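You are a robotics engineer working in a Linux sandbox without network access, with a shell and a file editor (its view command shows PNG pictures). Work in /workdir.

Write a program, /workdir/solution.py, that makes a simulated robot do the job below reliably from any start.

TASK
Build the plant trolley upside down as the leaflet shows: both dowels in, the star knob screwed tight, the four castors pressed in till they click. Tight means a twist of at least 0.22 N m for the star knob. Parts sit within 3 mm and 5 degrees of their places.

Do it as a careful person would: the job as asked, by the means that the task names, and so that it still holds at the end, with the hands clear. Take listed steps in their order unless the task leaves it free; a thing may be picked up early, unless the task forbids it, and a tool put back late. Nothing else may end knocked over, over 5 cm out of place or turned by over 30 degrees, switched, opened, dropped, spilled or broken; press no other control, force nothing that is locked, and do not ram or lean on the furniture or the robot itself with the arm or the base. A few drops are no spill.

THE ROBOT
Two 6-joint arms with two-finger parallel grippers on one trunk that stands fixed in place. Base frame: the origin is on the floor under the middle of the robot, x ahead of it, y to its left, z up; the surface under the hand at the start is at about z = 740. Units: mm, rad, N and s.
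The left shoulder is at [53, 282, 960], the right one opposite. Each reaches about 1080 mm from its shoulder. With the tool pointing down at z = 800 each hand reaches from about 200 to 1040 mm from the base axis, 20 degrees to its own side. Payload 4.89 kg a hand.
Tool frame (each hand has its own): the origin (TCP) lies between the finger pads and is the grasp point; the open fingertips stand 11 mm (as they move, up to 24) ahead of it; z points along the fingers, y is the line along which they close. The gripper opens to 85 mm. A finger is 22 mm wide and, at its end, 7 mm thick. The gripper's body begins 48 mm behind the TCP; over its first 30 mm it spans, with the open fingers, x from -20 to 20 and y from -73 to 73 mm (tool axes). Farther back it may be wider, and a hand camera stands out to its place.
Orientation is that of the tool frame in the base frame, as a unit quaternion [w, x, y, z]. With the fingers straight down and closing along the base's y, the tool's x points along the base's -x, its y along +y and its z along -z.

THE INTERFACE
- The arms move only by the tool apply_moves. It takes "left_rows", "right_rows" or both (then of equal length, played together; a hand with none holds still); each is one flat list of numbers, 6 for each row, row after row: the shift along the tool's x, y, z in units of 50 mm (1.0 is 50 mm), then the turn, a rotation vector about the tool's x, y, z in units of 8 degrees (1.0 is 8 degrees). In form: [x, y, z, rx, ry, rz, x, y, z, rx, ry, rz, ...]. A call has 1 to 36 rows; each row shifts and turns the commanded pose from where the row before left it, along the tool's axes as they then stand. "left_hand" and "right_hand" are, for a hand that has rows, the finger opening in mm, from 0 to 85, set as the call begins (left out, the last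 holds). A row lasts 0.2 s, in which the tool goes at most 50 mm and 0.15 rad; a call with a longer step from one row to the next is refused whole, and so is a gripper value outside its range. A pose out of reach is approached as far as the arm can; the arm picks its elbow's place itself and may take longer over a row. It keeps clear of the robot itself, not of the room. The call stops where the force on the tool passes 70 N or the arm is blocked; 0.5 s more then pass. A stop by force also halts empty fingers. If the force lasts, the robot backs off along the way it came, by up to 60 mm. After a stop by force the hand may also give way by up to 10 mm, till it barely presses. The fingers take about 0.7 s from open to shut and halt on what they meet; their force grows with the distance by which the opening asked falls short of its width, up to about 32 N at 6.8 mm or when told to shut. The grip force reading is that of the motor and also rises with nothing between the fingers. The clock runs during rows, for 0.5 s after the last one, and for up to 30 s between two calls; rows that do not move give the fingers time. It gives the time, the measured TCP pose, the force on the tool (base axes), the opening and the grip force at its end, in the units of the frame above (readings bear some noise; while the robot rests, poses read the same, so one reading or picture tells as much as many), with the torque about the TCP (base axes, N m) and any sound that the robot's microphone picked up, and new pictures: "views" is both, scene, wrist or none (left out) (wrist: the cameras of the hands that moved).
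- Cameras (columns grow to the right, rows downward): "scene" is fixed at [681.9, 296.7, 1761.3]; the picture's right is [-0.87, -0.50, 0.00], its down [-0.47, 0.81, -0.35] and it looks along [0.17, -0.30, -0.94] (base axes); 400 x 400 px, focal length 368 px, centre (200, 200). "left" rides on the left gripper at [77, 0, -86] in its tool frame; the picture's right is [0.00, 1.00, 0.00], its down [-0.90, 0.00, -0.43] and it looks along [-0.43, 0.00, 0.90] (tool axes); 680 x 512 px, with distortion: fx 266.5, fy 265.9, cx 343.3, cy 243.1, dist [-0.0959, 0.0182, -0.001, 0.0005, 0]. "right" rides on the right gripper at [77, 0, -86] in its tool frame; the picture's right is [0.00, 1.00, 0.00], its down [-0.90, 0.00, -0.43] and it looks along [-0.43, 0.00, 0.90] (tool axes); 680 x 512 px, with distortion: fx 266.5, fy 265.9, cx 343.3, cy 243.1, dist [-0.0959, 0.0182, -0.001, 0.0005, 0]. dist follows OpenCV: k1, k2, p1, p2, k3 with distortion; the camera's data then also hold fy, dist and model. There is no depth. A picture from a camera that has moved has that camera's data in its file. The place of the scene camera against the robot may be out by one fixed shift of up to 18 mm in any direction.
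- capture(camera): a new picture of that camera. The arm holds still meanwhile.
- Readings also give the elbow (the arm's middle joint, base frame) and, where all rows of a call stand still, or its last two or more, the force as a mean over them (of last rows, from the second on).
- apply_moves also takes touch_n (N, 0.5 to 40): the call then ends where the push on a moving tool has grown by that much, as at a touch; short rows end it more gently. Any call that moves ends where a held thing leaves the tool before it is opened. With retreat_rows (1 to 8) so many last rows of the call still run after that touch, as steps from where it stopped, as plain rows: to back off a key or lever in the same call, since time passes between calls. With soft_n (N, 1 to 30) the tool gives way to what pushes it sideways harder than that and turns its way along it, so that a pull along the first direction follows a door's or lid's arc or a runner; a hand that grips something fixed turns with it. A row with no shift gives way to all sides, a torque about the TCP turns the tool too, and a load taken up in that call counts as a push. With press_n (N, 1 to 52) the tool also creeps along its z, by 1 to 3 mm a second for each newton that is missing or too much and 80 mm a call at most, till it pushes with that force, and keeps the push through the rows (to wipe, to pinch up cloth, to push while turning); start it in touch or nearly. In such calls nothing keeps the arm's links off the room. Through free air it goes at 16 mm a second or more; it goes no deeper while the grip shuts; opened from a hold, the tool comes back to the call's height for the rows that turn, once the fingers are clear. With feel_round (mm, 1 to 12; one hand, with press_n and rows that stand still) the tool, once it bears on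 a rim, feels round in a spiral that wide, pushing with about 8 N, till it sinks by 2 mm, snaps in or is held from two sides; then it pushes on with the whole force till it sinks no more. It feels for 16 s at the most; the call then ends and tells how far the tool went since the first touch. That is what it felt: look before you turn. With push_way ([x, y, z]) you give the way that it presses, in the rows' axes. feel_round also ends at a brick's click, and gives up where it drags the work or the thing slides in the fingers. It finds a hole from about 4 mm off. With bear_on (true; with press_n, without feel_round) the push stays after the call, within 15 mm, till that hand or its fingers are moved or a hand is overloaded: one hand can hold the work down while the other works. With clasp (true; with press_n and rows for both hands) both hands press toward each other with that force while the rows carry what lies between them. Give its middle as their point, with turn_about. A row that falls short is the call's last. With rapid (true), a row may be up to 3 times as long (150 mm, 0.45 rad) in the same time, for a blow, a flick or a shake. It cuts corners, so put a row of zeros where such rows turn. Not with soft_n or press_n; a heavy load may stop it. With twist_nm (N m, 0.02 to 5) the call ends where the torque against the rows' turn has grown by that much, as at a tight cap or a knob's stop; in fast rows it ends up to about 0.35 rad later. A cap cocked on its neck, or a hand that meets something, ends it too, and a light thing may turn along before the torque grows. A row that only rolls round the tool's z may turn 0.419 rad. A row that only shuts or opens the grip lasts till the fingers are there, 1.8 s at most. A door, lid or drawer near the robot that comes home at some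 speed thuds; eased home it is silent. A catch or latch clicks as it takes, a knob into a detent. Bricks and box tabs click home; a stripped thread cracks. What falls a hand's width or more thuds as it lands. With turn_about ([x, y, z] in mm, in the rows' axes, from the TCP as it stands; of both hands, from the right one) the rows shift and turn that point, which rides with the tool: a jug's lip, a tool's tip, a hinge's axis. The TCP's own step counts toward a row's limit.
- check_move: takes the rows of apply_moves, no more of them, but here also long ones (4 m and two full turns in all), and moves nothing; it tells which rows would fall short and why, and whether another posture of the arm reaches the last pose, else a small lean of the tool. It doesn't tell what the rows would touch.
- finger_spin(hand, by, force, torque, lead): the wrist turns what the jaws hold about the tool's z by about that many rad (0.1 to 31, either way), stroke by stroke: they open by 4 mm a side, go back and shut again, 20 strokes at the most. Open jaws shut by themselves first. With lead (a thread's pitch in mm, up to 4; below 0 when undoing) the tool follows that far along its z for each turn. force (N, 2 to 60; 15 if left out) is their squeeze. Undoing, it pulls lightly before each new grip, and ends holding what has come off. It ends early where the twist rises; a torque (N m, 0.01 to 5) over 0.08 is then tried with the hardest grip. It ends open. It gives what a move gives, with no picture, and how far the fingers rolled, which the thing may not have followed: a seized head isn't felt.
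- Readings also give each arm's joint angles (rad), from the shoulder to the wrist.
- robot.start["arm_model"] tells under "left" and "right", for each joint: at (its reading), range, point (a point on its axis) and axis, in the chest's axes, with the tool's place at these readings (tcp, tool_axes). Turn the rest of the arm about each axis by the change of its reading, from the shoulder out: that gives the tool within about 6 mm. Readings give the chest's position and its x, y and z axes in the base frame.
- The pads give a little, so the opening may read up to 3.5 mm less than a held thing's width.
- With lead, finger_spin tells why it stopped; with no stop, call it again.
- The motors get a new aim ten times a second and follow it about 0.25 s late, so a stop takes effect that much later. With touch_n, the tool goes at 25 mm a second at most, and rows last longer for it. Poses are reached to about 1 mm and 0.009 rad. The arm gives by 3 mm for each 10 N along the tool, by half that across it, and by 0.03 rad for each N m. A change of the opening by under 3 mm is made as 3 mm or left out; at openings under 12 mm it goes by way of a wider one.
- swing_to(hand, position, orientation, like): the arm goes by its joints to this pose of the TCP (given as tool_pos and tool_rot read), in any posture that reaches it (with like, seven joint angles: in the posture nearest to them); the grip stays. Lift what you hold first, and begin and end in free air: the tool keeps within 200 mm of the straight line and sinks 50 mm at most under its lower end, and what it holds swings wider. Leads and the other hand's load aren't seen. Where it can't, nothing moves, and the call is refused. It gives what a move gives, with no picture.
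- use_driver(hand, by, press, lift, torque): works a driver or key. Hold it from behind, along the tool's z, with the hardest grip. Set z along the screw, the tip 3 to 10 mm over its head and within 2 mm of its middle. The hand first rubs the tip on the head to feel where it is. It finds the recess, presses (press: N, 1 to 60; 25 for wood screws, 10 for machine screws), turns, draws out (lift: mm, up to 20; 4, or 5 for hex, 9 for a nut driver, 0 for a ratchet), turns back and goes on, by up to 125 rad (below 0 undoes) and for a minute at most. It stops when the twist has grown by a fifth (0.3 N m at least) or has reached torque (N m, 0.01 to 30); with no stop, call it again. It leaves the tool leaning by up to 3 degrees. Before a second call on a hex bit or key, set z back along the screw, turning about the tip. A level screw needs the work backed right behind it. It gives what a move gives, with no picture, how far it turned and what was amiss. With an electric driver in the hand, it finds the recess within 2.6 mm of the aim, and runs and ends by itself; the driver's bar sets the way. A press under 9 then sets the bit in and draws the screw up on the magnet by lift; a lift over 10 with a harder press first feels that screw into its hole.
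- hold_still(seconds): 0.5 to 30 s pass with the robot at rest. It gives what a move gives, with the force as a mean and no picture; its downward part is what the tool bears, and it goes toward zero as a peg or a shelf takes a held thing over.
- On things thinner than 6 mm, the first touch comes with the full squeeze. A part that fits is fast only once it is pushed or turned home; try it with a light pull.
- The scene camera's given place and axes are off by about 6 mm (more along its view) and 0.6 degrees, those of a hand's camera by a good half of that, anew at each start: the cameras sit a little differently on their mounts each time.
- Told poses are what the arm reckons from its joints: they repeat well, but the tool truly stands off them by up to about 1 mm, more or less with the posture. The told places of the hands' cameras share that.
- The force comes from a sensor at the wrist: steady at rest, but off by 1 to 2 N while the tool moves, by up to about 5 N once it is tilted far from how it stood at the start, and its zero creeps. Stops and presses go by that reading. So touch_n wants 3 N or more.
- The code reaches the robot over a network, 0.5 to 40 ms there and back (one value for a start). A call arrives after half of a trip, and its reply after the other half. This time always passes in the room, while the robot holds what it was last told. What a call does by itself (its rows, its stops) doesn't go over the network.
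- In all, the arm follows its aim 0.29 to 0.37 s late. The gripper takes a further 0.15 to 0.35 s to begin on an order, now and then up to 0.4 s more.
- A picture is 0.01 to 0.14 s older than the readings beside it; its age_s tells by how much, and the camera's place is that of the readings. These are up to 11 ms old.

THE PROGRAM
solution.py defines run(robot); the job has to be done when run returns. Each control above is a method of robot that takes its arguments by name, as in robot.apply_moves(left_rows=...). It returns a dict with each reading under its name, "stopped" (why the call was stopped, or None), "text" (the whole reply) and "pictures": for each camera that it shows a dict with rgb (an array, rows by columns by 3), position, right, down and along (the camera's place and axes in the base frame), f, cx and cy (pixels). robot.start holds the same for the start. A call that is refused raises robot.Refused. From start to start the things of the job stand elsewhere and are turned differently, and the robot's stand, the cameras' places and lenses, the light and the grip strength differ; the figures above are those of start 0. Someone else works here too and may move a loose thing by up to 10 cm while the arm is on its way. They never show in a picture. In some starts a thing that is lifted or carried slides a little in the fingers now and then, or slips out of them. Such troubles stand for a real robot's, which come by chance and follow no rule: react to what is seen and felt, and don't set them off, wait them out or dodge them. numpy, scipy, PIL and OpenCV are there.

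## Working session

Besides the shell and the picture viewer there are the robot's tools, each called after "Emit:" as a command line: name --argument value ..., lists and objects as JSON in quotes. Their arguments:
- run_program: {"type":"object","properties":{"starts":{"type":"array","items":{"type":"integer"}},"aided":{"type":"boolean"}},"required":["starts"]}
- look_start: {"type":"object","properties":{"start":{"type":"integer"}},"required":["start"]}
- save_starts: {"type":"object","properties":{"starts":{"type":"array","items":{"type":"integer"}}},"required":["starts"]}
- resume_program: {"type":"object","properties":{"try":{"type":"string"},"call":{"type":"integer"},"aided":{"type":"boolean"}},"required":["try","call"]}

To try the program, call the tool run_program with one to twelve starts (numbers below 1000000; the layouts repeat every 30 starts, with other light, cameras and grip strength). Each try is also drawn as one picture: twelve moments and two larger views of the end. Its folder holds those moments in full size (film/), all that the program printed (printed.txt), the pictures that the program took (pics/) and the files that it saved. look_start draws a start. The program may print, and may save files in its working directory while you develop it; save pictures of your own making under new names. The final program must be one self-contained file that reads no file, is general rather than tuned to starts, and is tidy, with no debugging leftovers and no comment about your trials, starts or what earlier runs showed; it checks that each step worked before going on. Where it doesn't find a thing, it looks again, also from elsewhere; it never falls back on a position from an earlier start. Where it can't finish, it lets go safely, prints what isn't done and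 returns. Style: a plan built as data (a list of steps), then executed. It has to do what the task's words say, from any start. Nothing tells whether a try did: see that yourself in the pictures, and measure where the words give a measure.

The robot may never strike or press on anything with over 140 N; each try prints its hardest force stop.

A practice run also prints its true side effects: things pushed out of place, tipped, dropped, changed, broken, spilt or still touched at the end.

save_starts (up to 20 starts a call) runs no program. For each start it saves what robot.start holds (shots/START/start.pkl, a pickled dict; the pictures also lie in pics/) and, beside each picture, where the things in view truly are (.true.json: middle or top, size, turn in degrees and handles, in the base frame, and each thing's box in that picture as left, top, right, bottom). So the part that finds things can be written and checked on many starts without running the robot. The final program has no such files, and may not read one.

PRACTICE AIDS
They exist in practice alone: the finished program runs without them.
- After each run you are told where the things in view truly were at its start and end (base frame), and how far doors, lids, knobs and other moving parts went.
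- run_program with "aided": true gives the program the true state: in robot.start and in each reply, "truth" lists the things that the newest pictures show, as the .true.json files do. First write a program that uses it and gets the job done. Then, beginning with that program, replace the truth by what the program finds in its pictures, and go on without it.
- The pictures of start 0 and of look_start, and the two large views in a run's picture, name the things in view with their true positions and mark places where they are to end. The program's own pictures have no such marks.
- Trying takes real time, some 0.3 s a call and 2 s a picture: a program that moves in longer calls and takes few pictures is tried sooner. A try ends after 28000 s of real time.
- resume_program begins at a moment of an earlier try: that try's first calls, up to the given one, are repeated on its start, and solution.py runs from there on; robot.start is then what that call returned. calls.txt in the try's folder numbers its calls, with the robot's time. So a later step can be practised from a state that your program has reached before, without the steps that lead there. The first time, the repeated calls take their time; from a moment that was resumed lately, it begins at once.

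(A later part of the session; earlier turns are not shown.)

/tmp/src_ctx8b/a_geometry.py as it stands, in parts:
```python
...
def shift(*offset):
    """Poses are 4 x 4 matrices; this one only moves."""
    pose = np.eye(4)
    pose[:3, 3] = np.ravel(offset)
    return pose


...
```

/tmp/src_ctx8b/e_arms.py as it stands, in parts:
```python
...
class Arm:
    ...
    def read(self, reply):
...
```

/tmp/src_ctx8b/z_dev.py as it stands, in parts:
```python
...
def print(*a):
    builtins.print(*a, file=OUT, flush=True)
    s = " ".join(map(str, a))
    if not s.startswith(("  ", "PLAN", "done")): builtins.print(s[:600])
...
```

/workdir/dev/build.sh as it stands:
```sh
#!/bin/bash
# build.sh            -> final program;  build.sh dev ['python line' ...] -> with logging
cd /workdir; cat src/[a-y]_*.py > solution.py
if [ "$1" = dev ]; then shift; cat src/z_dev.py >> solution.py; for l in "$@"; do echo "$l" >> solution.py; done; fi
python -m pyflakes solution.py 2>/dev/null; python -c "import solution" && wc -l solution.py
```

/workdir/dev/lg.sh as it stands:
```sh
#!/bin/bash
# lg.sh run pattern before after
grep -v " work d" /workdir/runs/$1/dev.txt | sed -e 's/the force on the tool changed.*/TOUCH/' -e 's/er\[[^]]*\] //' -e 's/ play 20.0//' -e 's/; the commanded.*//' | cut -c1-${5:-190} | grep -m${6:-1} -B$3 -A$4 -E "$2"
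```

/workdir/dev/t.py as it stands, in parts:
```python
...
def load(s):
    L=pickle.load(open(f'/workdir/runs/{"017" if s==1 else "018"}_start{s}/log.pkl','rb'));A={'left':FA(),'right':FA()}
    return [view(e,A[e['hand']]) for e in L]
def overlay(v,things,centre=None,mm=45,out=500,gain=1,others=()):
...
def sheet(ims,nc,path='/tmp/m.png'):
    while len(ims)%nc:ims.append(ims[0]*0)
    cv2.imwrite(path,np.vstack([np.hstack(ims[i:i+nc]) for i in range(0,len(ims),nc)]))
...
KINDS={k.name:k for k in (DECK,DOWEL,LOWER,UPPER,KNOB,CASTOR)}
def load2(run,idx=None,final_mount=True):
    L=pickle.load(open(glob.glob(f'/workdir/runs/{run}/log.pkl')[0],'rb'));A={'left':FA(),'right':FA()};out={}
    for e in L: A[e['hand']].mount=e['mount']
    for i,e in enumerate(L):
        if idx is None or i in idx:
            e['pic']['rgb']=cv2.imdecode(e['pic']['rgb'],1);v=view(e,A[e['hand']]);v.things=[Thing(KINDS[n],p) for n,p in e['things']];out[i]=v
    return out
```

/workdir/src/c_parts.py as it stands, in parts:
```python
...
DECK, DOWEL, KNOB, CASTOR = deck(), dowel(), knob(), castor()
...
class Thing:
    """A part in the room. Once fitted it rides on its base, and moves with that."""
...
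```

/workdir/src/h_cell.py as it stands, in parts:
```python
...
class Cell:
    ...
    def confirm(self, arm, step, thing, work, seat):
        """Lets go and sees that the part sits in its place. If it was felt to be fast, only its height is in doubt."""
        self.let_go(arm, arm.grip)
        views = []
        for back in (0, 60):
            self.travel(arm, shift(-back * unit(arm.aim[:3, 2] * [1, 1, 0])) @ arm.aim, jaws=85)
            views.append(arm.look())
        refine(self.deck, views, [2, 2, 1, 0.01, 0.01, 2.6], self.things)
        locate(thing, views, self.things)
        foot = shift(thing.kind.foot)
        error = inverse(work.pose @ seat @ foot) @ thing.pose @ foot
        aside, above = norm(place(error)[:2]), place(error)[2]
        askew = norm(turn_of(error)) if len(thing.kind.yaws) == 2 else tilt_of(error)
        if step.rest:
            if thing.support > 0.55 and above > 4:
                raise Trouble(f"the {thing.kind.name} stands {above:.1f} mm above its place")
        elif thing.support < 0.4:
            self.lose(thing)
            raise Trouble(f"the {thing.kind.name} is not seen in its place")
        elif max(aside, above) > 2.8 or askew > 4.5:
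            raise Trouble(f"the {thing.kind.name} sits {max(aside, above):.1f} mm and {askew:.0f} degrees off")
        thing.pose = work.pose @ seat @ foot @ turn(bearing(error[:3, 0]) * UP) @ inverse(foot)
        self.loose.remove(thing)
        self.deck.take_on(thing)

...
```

```bash
cd /workdir; dev/lg.sh 039_start25 "has slid too far" 8 45 200
```

```text
  [394 1110s] r  p[953.6 124.2 825.2] e[-0.3 -0.6 14.9] F[-5.2 -2.5 17. ]  gap 22.9 spare 28 roll -165  snap
  [395 1111s] r  p[954.1 124.4 825.6] e[ 0.2 -0.4  0.9] F[-1.5 -0.6 -2. ]  gap 22.9 spare 27 roll -165  snap
  v80 located castor at [961.  131.2 820.4] yaw -136.7 tilt 0.0 sup 0.75 | err [-0.3 -1.3  1.3] true yaw -137.0 tilt 0
PLAN castor [ 924.2 -311.   802.8] right cost 0.14 w 23 gc 0.0 askew 0 | az 89 lean 50 cam 0.8 spare 58 roll -70 -> [960.2 -71.7 818.6] az 83 lean 50 cam 0.8 spare 36 roll -103 
  v82 located castor at [ 924.2 -311.5  804.1] yaw -90.4 tilt 0.0 sup 0.72 | err [-0.8 -0.3  1. ] true yaw -90.0 tilt 0
  [411 1139s] r jaws=0 p[ 923.9 -321.5  808.5] e[-0.3 -0.8 -0.3] F[-0.6 -2.6 -1.3]  gap 22.9 spare 55 roll -68  
  v83 MISTAKEN -> castor at [ 954.4 -116.1  858.1] yaw -97.2 tilt 31.8 sup 0.37 | err [-1.3 -8.   0.8] true yaw -97.0 tilt 0 <<<<
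  v83 hold d[  5.7   0.1   0.3  -0.  -31.8  -0.1] castor at [ 954.4 -116.1  858.1] yaw -97.2 tilt 31.8 sup 0.77 | err [-1.3 -8.   0.8] true yaw -97.0 tilt 0 <<<<
press in the castors: the castor has slid too far in the fingers
  v84 hold d[-0.7  0.1 -0.   0.  -0.  -0. ] castor at [719.7  -0.5 804.6] yaw 79.4 tilt 102.3 sup 0.71 | err [-0.5 -2.5  8.2] true yaw -99.0 tilt 70 <<<<
  [420 1155s] r touch_n=5 p[720.2   1.5 784. ] e[0. 0. 0.] F[-1.6 -1.1  1.5]  gap 22.9 spare 78 roll -129 TOUCH
PLAN castor [ 844.4 -311.1  802.9] right cost 0.14 w 23 gc 0.0 askew 0 | az 90 lean 50 cam 0.8 spare 133 roll -66 -> [960.2 -71.7 818.6] az 83 lean 50 cam 0.8 spare 36 roll -103 
  v86 located castor at [ 844.3 -311.6  804.4] yaw -90.0 tilt 0.0 sup 0.73 | err [-0.7 -0.3  1.3] true yaw -90.0 tilt 0
  [433 1178s] r jaws=0 p[ 844.  -320.5  809.3] e[-0.3  0.3  0.2] F[-1.5 -1.9 -1.6]  gap 22.9 spare 134 roll -67  
  v87 hold d[ 0.1 -0.   0.   0.   0.  -0. ] castor at [ 954.5 -116.6  858.1] yaw -97.4 tilt 0.3 sup 0.70 | err [-0.2 -1.3  1. ] true yaw -97.0 tilt 0
  v88 hold d[-0.2 -0.  -0.1  0.  -0.  -0. ] castor at [960.5 -72.1 841. ] yaw -97.4 tilt 0.3 sup 0.68 | err [-0.3 -0.8  0.9] true yaw -97.0 tilt 0
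  [442 1194s] r touch_n=5 p[959.2 -81.1 826.3] e[ 0.1 -0.5  2.3] F[-2.2 -1.8  1.5]  gap 22.9 spare 35 roll -104  
  [443 1196s] r  p[958.9 -81.2 824.8] e[-0.2 -0.6 15.1] F[-8.  -1.5 23. ]  gap 22.9 spare 37 roll -103  snap
  [444 1198s] r  p[959.1 -81.1 825. ] e[ 0.  -0.4  0.7] F[-2.2 -1.5 -1.8]  gap 22.9 spare 36 roll -103  snap
  v90 located castor at [959.9 -73.4 823.1] yaw -97.1 tilt 0.0 sup 0.72 | err [-0.8 -2.2  4. ] true yaw -97.0 tilt 0 <<<<
press in the castors: the castor stands 4.3 mm above its place
PLAN castor [959.9 -73.4 823.1] right cost 0.02 w 23 gc 0.0 askew 0 | az 83 lean 50 cam 0.8 spare 36 roll -103 -> [960.1 -71.6 818.8] az 83 lean 50 cam 0.8 spare 36 roll -103 
  v92 located castor at [960.  -72.2 820.5] yaw -96.9 tilt 0.0 sup 0.73 | err [-0.7 -0.9  1.4] true yaw -97.0 tilt 0
  [460 1223s] r jaws=0 p[959.1 -82.  825.3] e[ 0.2 -0.7  0. ] F[-1.7 -2.1 -1.9]  gap 23.1 spare 35 roll -102  
  [462 1225s] r  p[958.9 -81.5 828.1] e[-0.  -0.2 -1.2] F[-2.2 -2.  -8.3]  gap 23.1 spare 35 roll -102  
  [463 1227s] r  p[958.9 -81.8 825.6] e[-0.  -0.5  0.3] F[-1.7 -2.2 -2.8]  gap 23.1 spare 36 roll -102  
  [464 1228s] r  p[959.1 -82.2 825.2] e[ 0.2 -0.9 16.1] F[-7.4 -1.9 24.1]  gap 23.1 spare 36 roll -102  
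  [465 1230s] r  p[959.1 -82.1 819. ] e[ 0.2 -0.7 14.5] F[-7.3 -2.4 21.3]  gap 23.1 spare 36 roll -102  
  [466 1231s] r  p[959.5 -82.3 814. ] e[ 0.6 -1.  15.6] F[-7.8 -2.4 23. ]  gap 23.1 spare 36 roll -102  
  [469 1236s] r  p[959.6 -81.5 817. ] e[ 0.7 -0.2 -1.3] F[-1.7 -1.7 -7.4]  gap 23.1 spare 35 roll -102  
  [470 1237s] r  p[959.8 -81.9 815. ] e[ 0.9 -0.6  0.7] F[-1.3 -3.5 -3.6]  gap 23.1 spare 35 roll -102  
  v94 located castor at [960.5 -73.3 822.2] yaw -96.5 tilt 0.0 sup 0.73 | err [-0.2 -2.1  3.1] true yaw -97.0 tilt 0 <<<<
PLAN castor [720.   -0.4 773.2] left cost 0.62 w 23 gc 0.0 askew 0 | az -100 lean 52 cam -0.8 spare 200 roll -94 -> [859.3  33.4 818.8] az 58 lean 50 cam 0.8 spare 38 roll -93 
  [480 1262s] l jaws=85 p[729.7  65.  844.4] e[-1.6 -0.3 -1.8] F[ 0.6  1.3 -1. ]  gap 85.3 spare 203 roll -102  
  v96 located castor at [714.7  -0.5 772.1] yaw 82.2 tilt 102.0 sup 0.24 | err [ -5.1 -10.6  12.6] true yaw 105.0 tilt 101 <<<<
press in the castors: the castor does not lie as that grip needs it
PLAN castor [717.8  11.7 758.4] left cost 0.59 w 23 gc 0.1 askew 0 | az -88 lean 44 cam -0.7 spare 235 roll -81 -> [859.3  33.4 818.8] az 58 lean 55 cam 0.8 spare 36 roll -92 
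  v98 located castor at [717.6  12.8 758.9] yaw 111.1 tilt 99.2 sup 0.73 | err [-0.8  2.5 -1.2] true yaw 105.0 tilt 101 <<<<
  [494 1296s] l jaws=0 p[717.2  17.8 769.6] e[ 0.1 -0.5  0.2] F[ 1.   1.5 -0.6]  gap 22.9 spare 236 roll -81  
  v99 hold d[-1.1 -0.1 -0.7 -0.  -0.1 -0. ] castor at [834.7  -5.4 858. ] yaw -121.8 tilt 0.4 sup 0.67 | err [-1.1 -0.6  1.8] true yaw -122.0 tilt 2
  v100 hold d[-0.2 -0.3 -0.1 -0.  -0.  -0. ] castor at [859.2  33.9 841.7] yaw -121.8 tilt 0.4 sup 0.64 | err [-0.7 -1.3  1.6] true yaw -122.0 tilt 2
  [503 1313s] l touch_n=5 p[854.   24.8 826.5] e[0. 0. 0.] F[-0.5 -0.7  3. ]  gap 22.9 spare 37 roll -93 TOUCH
  [504 1315s] l  p[853.6  23.6 823.9] e[-0.4 -1.2 13.9] F[-8.7  3.2 29.1]  gap 22.9 spare 37 roll -92  snap
  [505 1316s] l  p[853.7  23.7 824.1] e[-0.3 -1.2  0.7] F[-3.3 -0.5  5.2]  gap 22.9 spare 37 roll -92  snap
  v102 located castor at [859.   32.8 820.1] yaw -121.6 tilt 0.0 sup 0.69 | err [-0.9 -1.3  1. ] true yaw -122.0 tilt 0
done: press in the castors
calls 513 views 103 cpu 242
```

```bash
cd /workdir; cat > dev/e28.py <<'E'
exec(open('/workdir/dev/t.py').read())
L=pickle.load(open('/workdir/runs/039_start25/log.pkl','rb'))
V=load2('039_start25',[14,15,16,17,18,19,83,84,87,89,90,91])
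ims=[]
def held(i,j):
    n,h=L[j]['load'];v=V[i];return Thing(KINDS[n],shift(v.e['p'])@np.block([[v.e['R'],np.zeros((3,1))],[np.zeros((1,3)),np.ones((1,1))]])@h)
t=held(15,16);ims+=[overlay(V[15],[],t.at,30,400),overlay(V[15],[t],t.at,30,400)]
t=[t for t in V[19].things if t.kind is DOWEL][0];print(t.at);ims+=[overlay(V[18],[],t.at,30,400),overlay(V[18],[t],t.at,30,400)]
t=held(83,84);ims+=[overlay(V[83],[],t.at,55,400),overlay(V[83],[t],t.at,55,400)]
t=held(83,83);ims+=[overlay(V[83],[t],t.at,55,400)]
t=held(87,87);ims+=[overlay(V[87],[t],t.at,55,400)]
sheet(ims,4)
E
rm -f /tmp/m.png; python dev/e28.py
```

```text
[964.54  99.96 772.15]
```

View /tmp/m.png

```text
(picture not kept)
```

```bash
cd /workdir; cat src/d_vision.py
```

```text
# -------------------------------------------------------------------- vision

def paint(canvas, pixels, value):
    cv2.fillConvexPoly(canvas, cv2.convexHull(np.round(pixels * 16).astype(np.int32)), float(value), shift=4)


def oval(radius):
    return cv2.getStructuringElement(cv2.MORPH_ELLIPSE, (2 * round(radius) + 1,) * 2)


def tone(rgb):
    """Redness, blueness and brightness, in logarithms."""
    return np.log(np.maximum(rgb, 1)) @ np.float32([[1, 0, 1 / 3], [-1, -1, 1 / 3], [0, 1, 1 / 3]])


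def bell(offsets, spread):
    return np.exp(-0.5 * ((offsets / spread) ** 2).sum(-1)).astype(np.float32)


class View:
    """A picture from a hand's camera."""

    def __init__(self, picture, arm):
        self.arm, self.hand = arm, Thing(None, arm.pose, gripper(round(arm.gap)))
        self.told = shift(picture["position"])
        axes = np.transpose([picture["right"], picture["down"], picture["along"]])
        self.told[:3, :3] = Rotation.from_matrix(axes).as_matrix()
        self.focal = np.array([picture["f"], picture.get("fy", picture["f"])])
        self.centre = np.array([picture["cx"], picture["cy"]])
        self.distortion = picture.get("dist", np.zeros(5))
        self.image = cv2.GaussianBlur(picture["rgb"].astype(np.float32), (0, 0), 0.7)

    @property
    def camera(self):
        return self.told @ self.arm.mount

    def project(self, points):
        camera = self.camera
        x, y, z = np.moveaxis((points - place(camera)) @ camera[:3, :3], -1, 0)
        x, y = x / np.maximum(z, 1.0), y / np.maximum(z, 1.0)
        k1, k2, p1, p2, k3 = self.distortion
        r2 = np.minimum(x * x + y * y, 4.0)
        scale = 1 + r2 * (k1 + r2 * (k2 + r2 * k3)) + 2 * (p2 * x + p1 * y)
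        return np.stack([x * scale + p2 * r2, y * scale + p1 * r2], -1) * self.focal + self.centre

    def outline(self, thing, others):
        """The points and tangents of those marks of the thing that this view should show."""
        eye = place(self.camera)
        points, tangents, first, second = np.swapaxes(thing.shape.marks @ thing.pose[:3, :3].T, 0, 1)
        points = points + thing.at
        facing = [((eye - points) * normals).sum(1) > 0 for normals in (first, second)]
        sharp = (first * second).sum(1) < 0.6
        pixels, size = self.project(points), np.array(self.image.shape[1::-1])
        keep = ((facing[0] != facing[1]) | (sharp & facing[0])) & np.all((pixels > 6) & (pixels < size - 7), 1)
        if tilt_of(thing.pose) < 20:
            keep &= thing.shape.marks[:, 0, 2] > thing.shape.socket
        points, tangents = points[keep], tangents[keep]
        rays, shown = unit(points - eye), np.ones(len(points), bool)
        for cover in {thing, self.hand, *others}:
            offset = cover.at - eye
            near = np.flatnonzero(offset @ offset - (rays @ offset) ** 2 < cover.shape.radius ** 2)
            if len(near):
                local = carry(inverse(cover.pose), np.vstack([eye, points[near]]))
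                margin = -0.1 if cover is thing else 0.8
                shown[near] &= ~np.any([solid.hides(local[1:], local[0], margin) for solid in cover.shape.solids], 0)
        return points[shown], tangents[shown]

    def measure(self, points, tangents, window):
        """For each mark: pixels to the nearest edge, that edge's strength, pixels per mm of shift, its weight."""
        pixels = self.project(points)
        stretches = self.project(points + tangents) - pixels
        normals = unit(stretches) @ [[0, 1], [-1, 0]]
        steps = np.arange(-window - 1, window + 1.1, 0.5)
        grid = (pixels[:, None] + normals[:, None] * steps[:, None]).astype(np.float32)
        profile = cv2.remap(self.image, grid, None, cv2.INTER_CUBIC, borderMode=cv2.BORDER_REPLICATE)
        slope = norm(profile[:, 2:] - profile[:, :-2])
        left, middle, right = slope[:, :-2], slope[:, 1:-1], slope[:, 2:]
        merit = np.sqrt(middle) * np.exp(-(steps[2:-2] / window) ** 2) * ((middle >= left) & (middle > right))
        best = np.arange(len(points)), merit.argmax(1)
        fine = (left - right)[best] / np.minimum((left + right - 2 * middle)[best], -1e-3) / 4
        strength = np.clip((middle[best] - 2.5) / 10, 0, 1) * (merit[best] > 0)
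        gain = ((self.project(points + 0.1 * np.eye(3)[:, None]) - pixels) * normals).sum(2).T * 10
        return steps[2:-2][best[1]] + np.clip(fine, -0.3, 0.3), strength, gain, np.minimum(norm(stretches), 7) / 4

    @cached_property
    def tones(self):
        return tone(self.image)

    def match(self, colour):
        """How well each pixel has the colour. The gripper's palm tells the light."""
        middle = self.image.shape[1] // 2
        palm = np.median(self.image[-70:-10, middle - 30:middle + 30], (0, 1))
        spread = [0.033, 0.05, 0.27] + np.abs(tone(np.array(colour))) * [0.15, 0.1, 0]
        return bell(self.tones - tone(np.minimum(np.array(colour) * palm / 70, 252)), spread)

    @cached_property
    def off_mat(self):
        """How much each pixel differs from the mat as this picture shows it."""
        mat = self.match(MAT_COLOUR) > 0.6
        return 1 - bell(self.tones - np.median(self.tones[mat], 0), [0.04, 0.05, 0.18]) if mat.mean() > 0.01 else 1

    def layers(self, values, known):
        """Two layers: the values where the picture is free of the hand and the known things, and where it is."""
        free = np.ones_like(values)
        for thing in (self.hand, *known):
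            for corners in thing.pieces():
                paint(free, self.project(corners), 0)
        free = cv2.erode(free, np.ones((5, 5)))
        return np.dstack([values * free, free])

    def flatten(self, layers, xs, ys, z):
        """The layers as they lie on a level plane, x down the rows."""
        points = np.dstack([*np.meshgrid(xs, ys, indexing="ij"), np.full((len(xs), len(ys)), z)])
        return cv2.remap(layers, self.project(points).astype(np.float32), None, cv2.INTER_LINEAR)


def leverage(frame, points, gain):
    """Pixels that the points move for each mm along and each degree about the frame's axes."""
    axes = frame[:3, :3]
    return np.c_[gain @ axes, np.radians(np.cross(points - place(frame), gain)) @ axes]


def fit(sightings, slack, others=(), windows=(5, 3, 2, 2), mount_slack=None, nudge=0.0):
    """Moves things till their marks lie on the edges in the pictures, and notes their support.

    sightings: (thing, view) pairs. slack: for each thing that may move, how far it is likely to be
    off (mm along and degrees about the base's axes; the arm's slide_axes, if it is held). With mount_slack
    the camera's mount is fitted too. The fit begins so far off the first thing's pose as nudge says.
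    """
    arm = sightings[0][1].arm
    frames = {thing: arm.slide_axes if thing is arm.load else shift(thing.at) for thing in slack}
    start, mount = {thing: thing.pose for thing in slack}, arm.mount
    spread = np.r_[np.ravel(list(slack.values())), mount_slack or [1e-3] * 6]
    change = np.zeros(len(spread))
    change[:6] = nudge

    def apply():
        moves = [shift(x[:3]) @ turn(x[3:]) for x in change.reshape(-1, 6)]
        for thing, move in zip(slack, moves):
            thing.pose = frames[thing] @ move @ inverse(frames[thing]) @ start[thing]
        if mount_slack:
            arm.mount = mount @ moves[-1]

    apply()
    for window in windows:
        rows, misses = [np.diag(1 / spread)], [-change / spread]
        hits = {thing: np.array([0.0, 3.0]) for thing, _ in sightings}
        for thing, view in sightings:
            outlines = [view.outline(part, others) for part in (thing, *thing.riders)]
            points, tangents = map(np.vstack, zip(*outlines))
            if len(points) == 0:
                continue
            miss, strength, gain, length = view.measure(points, tangents, window)
            row = np.zeros((len(points), len(spread)))
            row[:, -6:] = -leverage(view.camera, points, gain)
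            if thing in slack:
                first = 6 * list(slack).index(thing)
                row[:, first:first + 6] = leverage(frames[thing], points, gain)
            weight = np.sqrt(length * strength / (1 + (3 * miss / window) ** 2))
            rows.append(row * weight[:, None])
            misses.append(miss * weight)
            hits[thing] += length @ (strength * np.exp(-(miss / 1.3) ** 2)), length.sum()
        change += np.linalg.lstsq(np.vstack(rows), np.concatenate(misses), rcond=None)[0]
        apply()
    for thing, (found, total) in hits.items():
        thing.support, thing.shown = found / total, total


def refine(thing, views, slack, others):
    """Fits one thing, also from starts some way off; one of those must do clearly better to count."""
    start, results = thing.pose, []
    for nudge in [np.zeros(6)] + [sign * 1.3 * step for step in np.diag(slack) if step.max() > 2.5 for sign in (-1, 1)]:
        thing.pose = start
        fit([(thing, view) for view in views], {thing: slack}, others, (6, 4, 3, 2, 2), nudge=nudge)
        results.append((thing.support - 0.04 * nudge.any(), thing.support, thing.pose))
    _, thing.support, thing.pose = max(results, key=lambda result: result[0])


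def mistaken(thing, views, slack, others, slides=()):
    """Whether another pose explains clearly more of the pictures. The thing is then given that pose.

    Its lookalike poses are tried and, if it fits poorly as it is, the given slides.
    """
    before = thing.pose
    refine(thing, views, slack, others)
    start, results = thing.pose, []
    trials = [(start, 0.32, 0)] + [(start @ lookalike, 0.4, 0) for lookalike in thing.kind.lookalikes]
    if thing.support < 0.65:
        trials += [(slide @ start, 0.4, 7) for slide in slides]
    for pose, by_chance, handicap in trials:
        thing.pose = pose
        fit([(thing, view) for view in views], {thing: slack}, others, (5, 3, 2))
        sunk = carry(thing.pose, thing.shape.points)[:, 2].min() < TABLE - 5
        results.append((-np.inf if sunk else (thing.support - by_chance) * thing.shown - handicap, thing.pose))
    best = max(results, key=lambda result: result[0])[1]
    change = inverse(start) @ best
    differs = norm(place(change)) > 5 or norm(turn_of(change)) > 14
    thing.pose = best if differs else before
    return differs


def locate(thing, views, others):
    """Fits a thing that is not held. It is taken to lie level unless the pictures say otherwise."""
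    before = Thing(thing.kind, thing.kind.levelled(thing.pose))
    refine(thing, views, [4] * 6, others)
    after = Thing(thing.kind, thing.kind.levelled(thing.pose))
    rest = [other for other in others if other is not thing]
    for level in (before, after):
        fit([(level, view) for view in views], {level: [4, 4, 4, 0.05, 0.05, 4]}, rest, (6, 4, 3, 2, 2))
    level = max(before, after, key=lambda level: level.support)
    if level.support > thing.support - 0.06:
        thing.pose, thing.support = level.pose, level.support


def explore(thing, views, others):
    """Fits a thing anew from many poses scattered round the best so far. Only a good result is kept."""
    chance, lookalikes = np.random.default_rng(0), [np.eye(4), *thing.kind.lookalikes]
    start = best = thing.pose, thing.support
    most = -np.inf
    for attempt in range(300):
        size = chance.uniform(0.4, 1.6) if attempt else 0
        lookalike = lookalikes[chance.integers(len(lookalikes)) if attempt % 4 == 3 else 0]
        thing.pose = shift(chance.normal(0, 4 * size, 3)) @ best[0] @ turn(chance.normal(0, 16 * size, 3)) @ lookalike
        fit([(thing, view) for view in views], {thing: [6, 6, 6, 10, 10, 10]}, others, (6, 4, 2))
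        if (thing.support - 0.3) * thing.shown > most:
            most, best = (thing.support - 0.3) * thing.shown, (thing.pose, thing.support)
    thing.pose, thing.support = best if best[1] > 0.62 and most > 30 else start


def seat_camera(view):
    """A first correction of the camera's mount, from where the picture shows the open pads."""
    mounts = [shift(offset) for offset in product(range(-9, 10, 3), range(-9, 10, 3), range(-12, 13, 4))]
    for windows, keep in (((5, 3, 2), 60), ((9, 6, 4, 3, 2, 2), 1)):
        results = []
        for mount in mounts:
            view.arm.mount = mount
            fit([(view.hand, view)], {}, windows=windows, mount_slack=[6, 6, 8, 0.01, 0.01, 0.01])
            results.append((view.hand.support, view.arm.mount))
        mounts = [mount for _, mount in sorted(results, key=lambda result: -result[0])[:keep]]
    view.arm.mount = mounts[0]


def stencil(kind, pose, cell):
    """A filter that answers 1 where the kind's colour lies as this pose shows it from above, with none around."""
    half = int(kind.shape.radius / cell) + 4
    inside = np.zeros((2 * half + 1, 2 * half + 1), np.float32)
    for index, corners in sorted(enumerate(Thing(kind, pose).pieces()), key=lambda piece: piece[1][:, 2].max()):
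        paint(inside, corners[:, 1::-1] / cell + half, index < kind.coloured)
    around = cv2.dilate(inside, oval(3)) - inside
    return inside / inside.sum() - around / around.sum()


def hunches(kind, colour, rests, views, centre, reach, known):
    """Rough poses, best first, at which the views show the colour in the kind's shape, and in no much wider patch."""
    cell = np.clip(kind.shape.radius / 25, 1.5, 6)
    too_wide = oval((0.75 * np.median(np.ptp(kind.shape.points, axis=0)) + 5) / cell)
    xs, ys = (np.arange(-far, far, cell) + middle for far, middle in zip(reach, centre))
    alike = [thing for thing in known if norm(tone(thing.kind.colours) - tone(colour)).min() < 0.3]
    layers = [view.layers(view.match(colour) * view.off_mat, alike) for view in views]

    @lru_cache
    def plane(z):
        total = sum(view.flatten(layer, xs, ys, z) for view, layer in zip(views, layers))
        return cv2.morphologyEx(total[..., 0] / (total[..., 1] + 0.3), cv2.MORPH_TOPHAT, too_wide)

    found = []
    for rest in rests:
        period = kind.period if abs(rest[2, 2]) > 0.99 else 360
        poses = [turn(yaw * UP) @ rest for yaw in range(0, period, 4 if kind.shape.radius > 100 else 15)]
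        lift = max(corners[:, 2].max() for corners in Thing(kind, rest).pieces()[:kind.coloured]) / 2
        levels = 8 * (round((TABLE + kind.height(rest) + lift) / 8) + np.arange(8))
        scores, heights = [], []
        for pose in poses:
            kernel = stencil(kind, pose, cell)
            stack = np.array([cv2.filter2D(plane(z), -1, kernel, borderType=cv2.BORDER_CONSTANT) for z in levels])
            scores.append(stack.max(0))
            heights.append(stack.argmax(0).astype(np.uint8))
        scores = np.array(scores)
        for k, i, j in np.argwhere((scores > 0.08) & (scores == maximum_filter(scores, (3, 7, 7), mode="wrap"))):
            found.append((scores[k, i, j], shift(xs[i], ys[j], levels[heights[k][i, j]] - lift) @ poses[k]))
    return sorted(found, key=lambda hunch: -hunch[0])


def search(kind, rests, views, centre, reach, known, tries=16):
    """The best match of the kind within reach (x, y) of the centre, or None."""
    guesses = [hunch for colour in kind.colours for hunch in
               hunches(kind, colour, rests, views, centre, reach, known)[:tries]]
    matches, best = [], 0.0
    for score, pose in sorted(guesses, key=lambda hunch: -hunch[0]):
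        thing, weight = Thing(kind, pose), score ** 0.3
        if 0.8 * weight < best:
            break
        merits = [len(view.outline(thing, known)[0]) / norm(thing.at - place(view.camera)) for view in views]
        best_views = [views[index] for index in np.argsort(np.negative(merits), kind="stable")[:4]]
        fit([(thing, view) for view in best_views], {thing: [6] * 6}, known, (9, 6, 4, 3, 2, 2))
        matches.append((weight, thing, best_views))
        best = max(best, weight * thing.support)
    found = []
    for weight, thing, best_views in sorted(matches, key=lambda match: -match[0] * match[1].support)[:4]:
        if thing.support > 0.2 and weight * thing.support > 0.7 * best:
            mistaken(thing, best_views, [4] * 6, known)
            locate(thing, best_views, known)
            if kind.lookalikes and max(other.support for _, other in [(0, thing), *found]) < 0.65:
                explore(thing, best_views[:2], known)
                locate(thing, best_views, known)
            if thing.support > kind.least_support:
                found.append((weight * thing.support, thing))
    return max(found, key=lambda match: match[0])[1] if found else None
```

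```bash
cd /workdir; grep -h -c "hold d.*castor" runs/03[3-9]*/dev.txt | paste -sd+ | bc; for f in runs/03[1-9]*/dev.txt; do grep -B1 "has slid too far" $f | grep "hold d" | sed "s|^|${f:5:14} |" | cut -c1-200; done; echo; echo "held castors with large true error"; for f in runs/03[3-9]*/dev.txt; do grep "hold d.*castor" $f | awk -v f=${f:5:14} '{a=$0; match(a,/tilt [0-9.]+ sup/); t=substr(a,RSTART+5,RLENGTH-9); n=split(a,w," "); tt=w[n]=="<<<<"?w[n-1]:w[n]; if (a ~ /true/ && t<15 && (tt-t>7||t-tt>7)) print f, substr(a,1,190)}'; done
```

```text
031_start62/de   v57 hold d[-12.9  -0.    7.2   0.    4.    0. ] castor at [ 950.5 -117.7  846.1] yaw -102.0 tilt 4.1 sup 0.68
031_start62/de   v67 hold d[-5.8  0.  13.1 -0.1  0.5  0.1] castor at [859.9  -4.3 847. ] yaw -97.0 tilt 0.5 sup 0.65
032_start9015/   v58 hold d[   2.1    0.5   19.5 -179.5   -0.    13.6] castor at [960.8 -71.9 844.5] yaw 81.9 tilt 70.8 sup 0.59
035_start7/dev   v33 hold d[ 4.  -0.  -4.3  0.  -0.1 -0. ] dowel at [965.  -19.6 795.7] yaw 54.8 tilt 0.1 sup 0.65 | err [0.  1.4 4.7] true yaw 31.0 tilt 180 <<<<
036_start10/de   v56 hold d[-5.5  0.1  2.9  0.  53.4  0. ] castor at [1032.2   56.9  868.5] yaw -32.7 tilt 53.6 sup 0.31 | err [-1.1  7.  25.9] true yaw -40.0 tilt 39 <<<<
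036_start10/de   v93 hold d[ 1.8 -0.1 -1.8  0.  -3.3 -0.1] castor at [954.8 -69.8 842.3] yaw -113.1 tilt 3.4 sup 0.66 | err [-0.  -0.5 -1.8] true yaw -114.0 tilt 6
036_start19/de   v59 hold d[  0.9  -0.9   3.7 -38.4   0.1 175.8] castor at [925.4 101.4 851.9] yaw 42.3 tilt 75.9 sup 0.67 | err [5.4 5.6 8.5] true yaw -138.0 tilt 8 <<<<
036_start8/dev   v73 hold d[-27.3   0.6  -0.1  -0.   38.4   0. ] castor at [ 950.9 -133.5  843.6] yaw -97.9 tilt 38.5 sup 0.59 | err [ 0.3 -0.7  3.8] true yaw -105.0 tilt 32 <<<<
037_start17/de   v20 hold d[ 3.3 -0.2 -4.3  0.   0.4 -0. ] dowel at [965.5  99.8 796.8] yaw -70.0 tilt 0.5 sup 0.65 | err [ 0.5 -0.2  5.8] true yaw -77.0 tilt 0 <<<<
038_start22/de   v104 hold d[  9.    0.4   0.9  -0.1 -40.9  -0.3] castor at [873.3  32.7 841.3] yaw -41.3 tilt 40.9 sup 0.59 | err [-0.5 -0.5 -0.2] true yaw -41.0 tilt 46
039_start25/de   v83 hold d[  5.7   0.1   0.3  -0.  -31.8  -0.1] castor at [ 954.4 -116.1  858.1] yaw -97.2 tilt 31.8 sup 0.77 | err [-1.3 -8.   0.8] true yaw -97.0 tilt 0 <<<<

held castors with large true error
037_start11/de   v87 hold d[ 1.   0.   1.6 -0.  -1.4  0. ] castor at [1026.6   51.5  859.4] yaw -122.1 tilt 1.8 sup 0.66 | err [ 0.5 -2.4 -0.7] true yaw -122.0 tilt 9 <<<<
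037_start11/de   v88 hold d[-0.6  0.1 -0.4 -0.   0.1  0. ] castor at [1062.8   29.5  842.6] yaw -122.1 tilt 0.1 sup 0.64 | err [ 0.  -2.6 -0.5] true yaw -122.0 tilt 8 <<<<
037_start11/de   v90 hold d[-0.  -0.1  0.1  0.   0.1  0. ] castor at [1062.9   29.5  843.3] yaw -121.9 tilt 0.2 sup 0.65 | err [-0.9 -2.6 -0.8] true yaw -122.0 tilt 9 <<<<
037_start11/de   v115 hold d[-0.  -0.1 -0.1  0.  -0.   0. ] castor at [870.   34.3 841.9] yaw -81.7 tilt 0.3 sup 0.70 | err [-0.4 -2.5 -0.2] true yaw -82.0 tilt 10 <<<<
038_start22/de   v103 hold d[-0.1  0.4 -0.2 -0.  -0.   0.1] castor at [838.4  65.6 858.2] yaw -41.3 tilt 0.1 sup 0.46 | err [ 5.7 -5.  -3.9] true yaw -41.0 tilt 46 <<<<
039_start25/de   v84 hold d[-0.7  0.1 -0.   0.  -0.  -0. ] castor at [719.7  -0.5 804.6] yaw 79.4 tilt 102.3 sup 0.71 | err [-0.5 -2.5  8.2] true yaw -99.0 tilt 70 <<<<bash: bc: command not found
```

```bash
cd /workdir; cat > /tmp/ed.py <<'E'
from dev.sub import *
sub("h_cell.py","if thing.support > 0.55 and above > 4:","if thing.support > 0.55 and above > 6:")
E
PYTHONPATH=. python /tmp/ed.py; cp -r src /tmp/src_ctx9a; dev/build.sh dev 'DROPS.update({"dowel":1,"star knob":1,"castor":4})' 'CHANCE=0.8' 'SEED=54884'
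```

```text
1670 solution.py
```

Emit:
run_program --starts '[27,5,21]' --aided true

```text
start 27: the program ran to its end; ended at 1285 s after 545 calls; force stops 0; side effects: none; picture: runs/040_start27/film.png
truly, at the start (base frame, mm): lower batten middle [935.0, 302.0, 774.0], turned 0.0 degrees; upper batten middle [935.0, 388.0, 774.0], turned 0.0 degrees; locating dowel middle [840.0, 230.0, 768.0], turned -90.0 degrees; locating dowel middle [900.0, 230.0, 768.0], turned -90.0 degrees; star knob middle [850.0, -130.0, 766.0], turned 0.0 degrees; stem castor middle [845.0, -224.0, 790.0], turned -90.0 degrees; stem castor middle [845.0, -309.0, 790.0], turned -90.0 degrees; stem castor middle [925.0, -224.0, 790.0], turned -90.0 degrees; stem castor middle [925.0, -309.0, 790.0], turned -90.0 degrees; seat cover middle [962.0, -519.0, 798.0], its own corners [[832.0, -636.0, 799.0], [1080.0, -641.0, 799.0], [1087.0, -409.0, 799.0], [839.0, -404.0, 799.0]], 100% lying open; stool seat board middle [960.0, -520.0, 789.0], turned 0.0 degrees
truly, at the end (base frame, mm): lower batten middle [964.0, 41.0, 779.0], turned -92.0 degrees; upper batten middle [965.0, 41.0, 779.0], turned -2.0 degrees; locating dowel middle [967.0, 100.0, 773.0], turned -58.0 degrees; locating dowel middle [963.0, -19.0, 773.0], turned -107.0 degrees; star knob middle [965.0, 40.0, 799.0], turned -28.0 degrees; stem castor middle [865.0, 36.0, 806.0], turned -87.0 degrees; stem castor middle [1069.0, 44.0, 806.0], turned 59.0 degrees; stem castor middle [965.0, -67.0, 806.0], turned -62.0 degrees; stem castor middle [962.0, 135.0, 806.0], turned -137.0 degrees; seat cover middle [962.0, -519.0, 798.0], its own corners [[832.0, -636.0, 799.0], [1080.0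, -641.0, 799.0], [1087.0, -409.0, 799.0], [839.0, -404.0, 799.0]], 100% lying open; stool seat board middle [960.0, -520.0, 789.0], turned 0.0 degrees
truly, parts that move: island right top drawer slides from 0 (shut) to 351 (open) mm: 0 at the start, 0 to 0 on the way, 0 at the end
put in the dowels: PRACTICE DROP of the dowel near [937.  133.8 808.6]
screw the star knob tight: PRACTICE DROP of the star knob near [925.5  60.6 839.4]
press in the castors: PRACTICE DROP of the castor near [ 845.1 -226.1  833.7]
press in the castors: PRACTICE DROP of the castor near [ 845.1 -224.6  835.1]
press in the castors: PRACTICE DROP of the castor near [723.6 100.7 782.2]
press in the castors: PRACTICE DROP of the castor near [721.9 105.2 791.4]
press in the castors: the castor does not lie as that grip needs it
press in the castors: the castor does not lie as that grip needs it
calls 545 views 106 cpu 293

start 5: the program ran to its end; ended at 1314 s after 547 calls; force stops 0; side effects: none; picture: runs/040_start5/film.png
truly, at the start (base frame, mm): lower batten middle [935.0, 302.0, 774.0], turned 0.0 degrees; upper batten middle [935.0, 388.0, 774.0], turned 0.0 degrees; locating dowel middle [840.0, 230.0, 768.0], turned -90.0 degrees; locating dowel middle [900.0, 230.0, 768.0], turned -90.0 degrees; star knob middle [850.0, -130.0, 766.0], turned 0.0 degrees; stem castor middle [845.0, -224.0, 790.0], turned -90.0 degrees; stem castor middle [845.0, -309.0, 790.0], turned -90.0 degrees; stem castor middle [925.0, -224.0, 790.0], turned -90.0 degrees; stem castor middle [925.0, -309.0, 790.0], turned -90.0 degrees
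truly, at the end (base frame, mm): lower batten middle [966.0, 40.0, 779.0], turned -92.0 degrees; upper batten middle [966.0, 40.0, 779.0], turned -2.0 degrees; locating dowel middle [967.0, 100.0, 773.0], turned -85.0 degrees; locating dowel middle [963.0, -19.0, 773.0], turned -107.0 degrees; star knob middle [965.0, 40.0, 799.0], turned -13.0 degrees; stem castor middle [867.0, 52.0, 806.0], turned 82.0 degrees; stem castor middle [1073.0, 32.0, 806.0], turned -32.0 degrees; stem castor middle [966.0, -52.0, 806.0], turned 63.0 degrees; stem castor middle [963.0, 135.0, 806.0], turned -137.0 degrees; seat cover middle [962.0, -519.0, 798.0], its own corners [[832.0, -636.0, 799.0], [1080.0, -641.0, 799.0], [1087.0, -409.0, 799.0], [839.0, -404.0, 799.0]], 100% lying open; stool seat board middle [960.0, -520.0, 789.0], turned 0.0 degrees
truly, parts that move: island right top drawer slides from 0 (shut) to 351 (open) mm: 0 at the start, 0 to 0 on the way, 0 at the end
put in the dowels: PRACTICE DROP of the dowel near [935.9 133.9 808.2]
screw the star knob tight: PRACTICE DROP of the star knob near [924.6  60.3 838.4]
press in the castors: PRACTICE DROP of the castor near [ 844.7 -225.4  835.8]
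press in the castors: PRACTICE DROP of the castor near [ 844.7 -224.6  835.7]
press in the castors: PRACTICE DROP of the castor near [997.2  -1.1 866.1]
press in the castors: PRACTICE DROP of the castor near [927.7  37.1 868.7]
press in the castors: the castor has slid too far in the fingers
press in the castors: the castor does not lie as that grip needs it
press in the castors: the hand met something above the castor
calls 547 views 105 cpu 296

start 21: the program ran to its end; ended at 1201 s after 514 calls; force stops 0; side effects: none; picture: runs/040_start21/film.png
truly, at the start (base frame, mm): lower batten middle [935.0, 302.0, 774.0], turned 0.0 degrees; upper batten middle [935.0, 388.0, 774.0], turned 0.0 degrees; locating dowel middle [840.0, 230.0, 768.0], turned -90.0 degrees; locating dowel middle [900.0, 230.0, 768.0], turned -90.0 degrees; star knob middle [850.0, -130.0, 766.0], turned 0.0 degrees; stem castor middle [845.0, -224.0, 790.0], turned -90.0 degrees; stem castor middle [845.0, -309.0, 790.0], turned -90.0 degrees; stem castor middle [925.0, -224.0, 790.0], turned -90.0 degrees; stem castor middle [925.0, -309.0, 790.0], turned -90.0 degrees; seat cover middle [962.0, -519.0, 798.0], its own corners [[832.0, -636.0, 799.0], [1080.0, -641.0, 799.0], [1087.0, -409.0, 799.0], [839.0, -404.0, 799.0]], 100% lying open; stool seat board middle [960.0, -520.0, 789.0], turned 0.0 degrees; trolley deck middle [965.0, 40.0, 776.0], turned -90.0 degrees; trolley kit board middle [965.0, 40.0, 756.0], turned -90.0 degrees
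truly, at the end (base frame, mm): lower batten middle [966.0, 39.0, 779.0], turned -92.0 degrees; upper batten middle [966.0, 39.0, 779.0], turned -2.0 degrees; locating dowel middle [967.0, 100.0, 773.0], turned -70.0 degrees; locating dowel middle [963.0, -21.0, 773.0], turned -108.0 degrees; star knob middle [965.0, 40.0, 799.0], turned -67.0 degrees; stem castor middle [1070.0, 42.0, 806.0], turned 58.0 degrees; stem castor middle [867.0, 34.0, 806.0], turned -82.0 degrees; stem castor middle [963.0, 133.0, 806.0], turned -137.0 degrees; stem castor middle [961.0, -69.0, 806.0], turned -101.0 degrees; seat cover middle [962.0, -519.0, 798.0], its own corners [[832.0, -636.0, 799.0], [1080.0, -641.0, 799.0], [1087.0, -409.0, 799.0], [839.0, -404.0, 799.0]], 100% lying open; stool seat board middle [960.0, -520.0, 789.0], turned 0.0 degrees
truly, parts that move: island right top drawer slides from 0 (shut) to 351 (open) mm: 0 at the start, 0 to 0 on the way, 0 at the end
put in the dowels: PRACTICE DROP of the dowel near [935.9 135.7 807.1]
screw the star knob tight: PRACTICE DROP of the star knob near [924.9  57.9 839. ]
press in the castors: PRACTICE DROP of the castor near [ 845.  -226.1  834.7]
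press in the castors: PRACTICE DROP of the castor near [ 846.1 -225.4  836.8]
press in the castors: PRACTICE DROP of the castor near [717.7  99.8 782.2]
press in the castors: PRACTICE DROP of the castor near [707.8  77.  781.7]
calls 514 views 97 cpu 241
```

```bash
cd /workdir; cat src/a_geometry.py; sed -n 1,72p src/b_shapes.py; dev/build.sh; awk 'length>120' solution.py; grep -n -i "open(\|pickle\|truth\|debug\|practice\|start [0-9]" solution.py
```

```text
"""Builds the plant trolley upside down: dowels, crossed battens, star knob, castors.

Each part is found by fitting its shape to the hand cameras' pictures. The plan at the end of
the file says where each part goes and how it is made fast there. Units: mm, N, degrees.
"""
from dataclasses import dataclass, replace
from functools import cached_property, lru_cache
from itertools import product

import cv2
import numpy as np
from scipy.ndimage import maximum_filter
from scipy.spatial import ConvexHull
from scipy.spatial.transform import Rotation

TABLE = 740.0
ALONG, ACROSS, UP = np.eye(3)


class Trouble(Exception):
    """A step did not work out; the message says what was seen or felt."""


# ------------------------------------------------------------------ geometry

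def norm(vectors):
    return np.linalg.norm(vectors, axis=-1)


def unit(vectors):
    return vectors / (norm(vectors)[..., None] + 1e-12)


def wrap(angle, period=360.0):
    return (angle + period / 2) % period - period / 2


def shift(*offset):
    """Poses are 4 x 4 matrices; this one only moves."""
    pose = np.eye(4)
    pose[:3, 3] = np.ravel(offset)
    return pose


def turn(vector):
    """The pose that turns by this rotation vector, given in degrees."""
    pose = np.eye(4)
    pose[:3, :3] = cv2.Rodrigues(np.radians(np.asarray(vector, float)))[0]
    return pose


def raised(pose, height):
    return shift(0, 0, height) @ pose


def turn_about(point, vector):
    return shift(point) @ turn(vector) @ shift(-point)


def turn_of(pose):
    return Rotation.from_matrix(pose[:3, :3]).as_rotvec(degrees=True)


def place(pose):
    return pose[..., :3, 3]


def carry(pose, points):
    return points @ np.swapaxes(pose[..., :3, :3], -1, -2) + place(pose)[..., None, :]


def inverse(pose):
    return np.linalg.inv(pose)


def bearing(vectors):
    return np.degrees(np.arctan2(vectors[..., 1], vectors[..., 0]))


def tilt_of(pose):
    return np.degrees(np.arccos(np.clip(pose[2, 2], -1, 1)))


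def swing_onto(direction, other):
    """The rotation vector of the least turn from one direction to the other."""
    return unit(np.cross(direction, other)) * np.degrees(np.arccos(np.clip(direction @ other, -1, 1)))


def attitude(azimuth, lean):
    """Tool pointing down and leaning toward the azimuth, jaws level, camera in front."""
    return turn(azimuth * UP) @ turn(-lean * ACROSS) @ turn(180 * ALONG)


# -------------------------------------------------------------------- shapes

def box(xs, ys, zs):
    return np.array(list(product(xs, ys, zs)), float)


def ring(radius, z=0.0, count=24, first=0.0):
    """Points round the z axis; the radius may differ from point to point."""
    angles = np.radians(first + np.arange(count) * 360 / count)
    return np.c_[radius * np.cos(angles), radius * np.sin(angles), np.full(count, z)]


def drum(radius, low, high, count=24, first=0.0):
    return np.vstack([ring(radius, low, count, first), ring(radius, high, count, first)])


def edge(a, b, normals):
    """Marks along a straight edge. A mark is a point, the stretch that it stands for and its two faces' normals."""
    count = int(np.ceil(norm(b - a) ** 0.75 / 1.6))
    return np.array([[a + (b - a) * (i + 0.5) / count, (b - a) / count, *normals] for i in range(count)])


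def rim(diameter, pose):
    """Marks round the mouth of a hole whose axis is the pose's z."""
    out = ring(1.0) @ pose[:3, :3].T
    normal = np.tile(pose[:3, 2], (len(out), 1))
    stretch = np.cross(normal, out) * np.pi * diameter / len(out)
    return np.stack([place(pose) + out * diameter / 2, stretch, normal, -out], 1)


class Solid:
    """A convex piece of a shape."""

    def __init__(self, corners):
        hull = ConvexHull(corners)
        self.corners = hull.points[hull.vertices]
        self.faces = np.unique(hull.equations.round(5), axis=0)
        marks = []
        for face, (triangle, neighbours) in enumerate(zip(hull.simplices, hull.neighbors)):
            for k, other in enumerate(neighbours):
                normals = hull.equations[[face, other], :3]
                if other > face and normals[0] @ normals[1] < 0.9999:
                    marks.append(edge(*hull.points[np.delete(triangle, k)], normals))
        self.marks = np.vstack(marks)

    def heights(self, points):
        return self.faces[:, :3] @ points.T + self.faces[:, 3:]

    def hides(self, points, eye, margin):
        """Which of the points have this piece, grown by the margin, between them and the eye."""
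        heights = self.heights(points)
        rise = self.heights(eye[None]) - heights + 1e-9
        crossing = (margin - heights) / rise
        return np.where(rise < 0, crossing, 0).max(0, initial=0) < np.where(rise > 0, crossing, 1).min(0, initial=1)


class Shape:
    """A form in its own axes: convex pieces, and the marks that a picture shows of it.

    Standing upright, it may be sunk in a hole up to the height socket.
    """

    def __init__(self, pieces, marks=(), outlined=True, socket=-np.inf):
        self.solids, self.socket = [Solid(corners) for corners in pieces], socket
        edges = []
        for solid in self.solids:
            buried = [other.heights(solid.marks[:, 0]).max(0) < 0.05 for other in self.solids if other is not solid]
            edges.append(solid.marks[~np.any(buried + [np.zeros(len(solid.marks), bool)], 0)])
        self.points = np.vstack([*pieces, np.vstack(edges)[::4, 0]])
        self.radius = norm(self.points).max()
1555 solution.py
```

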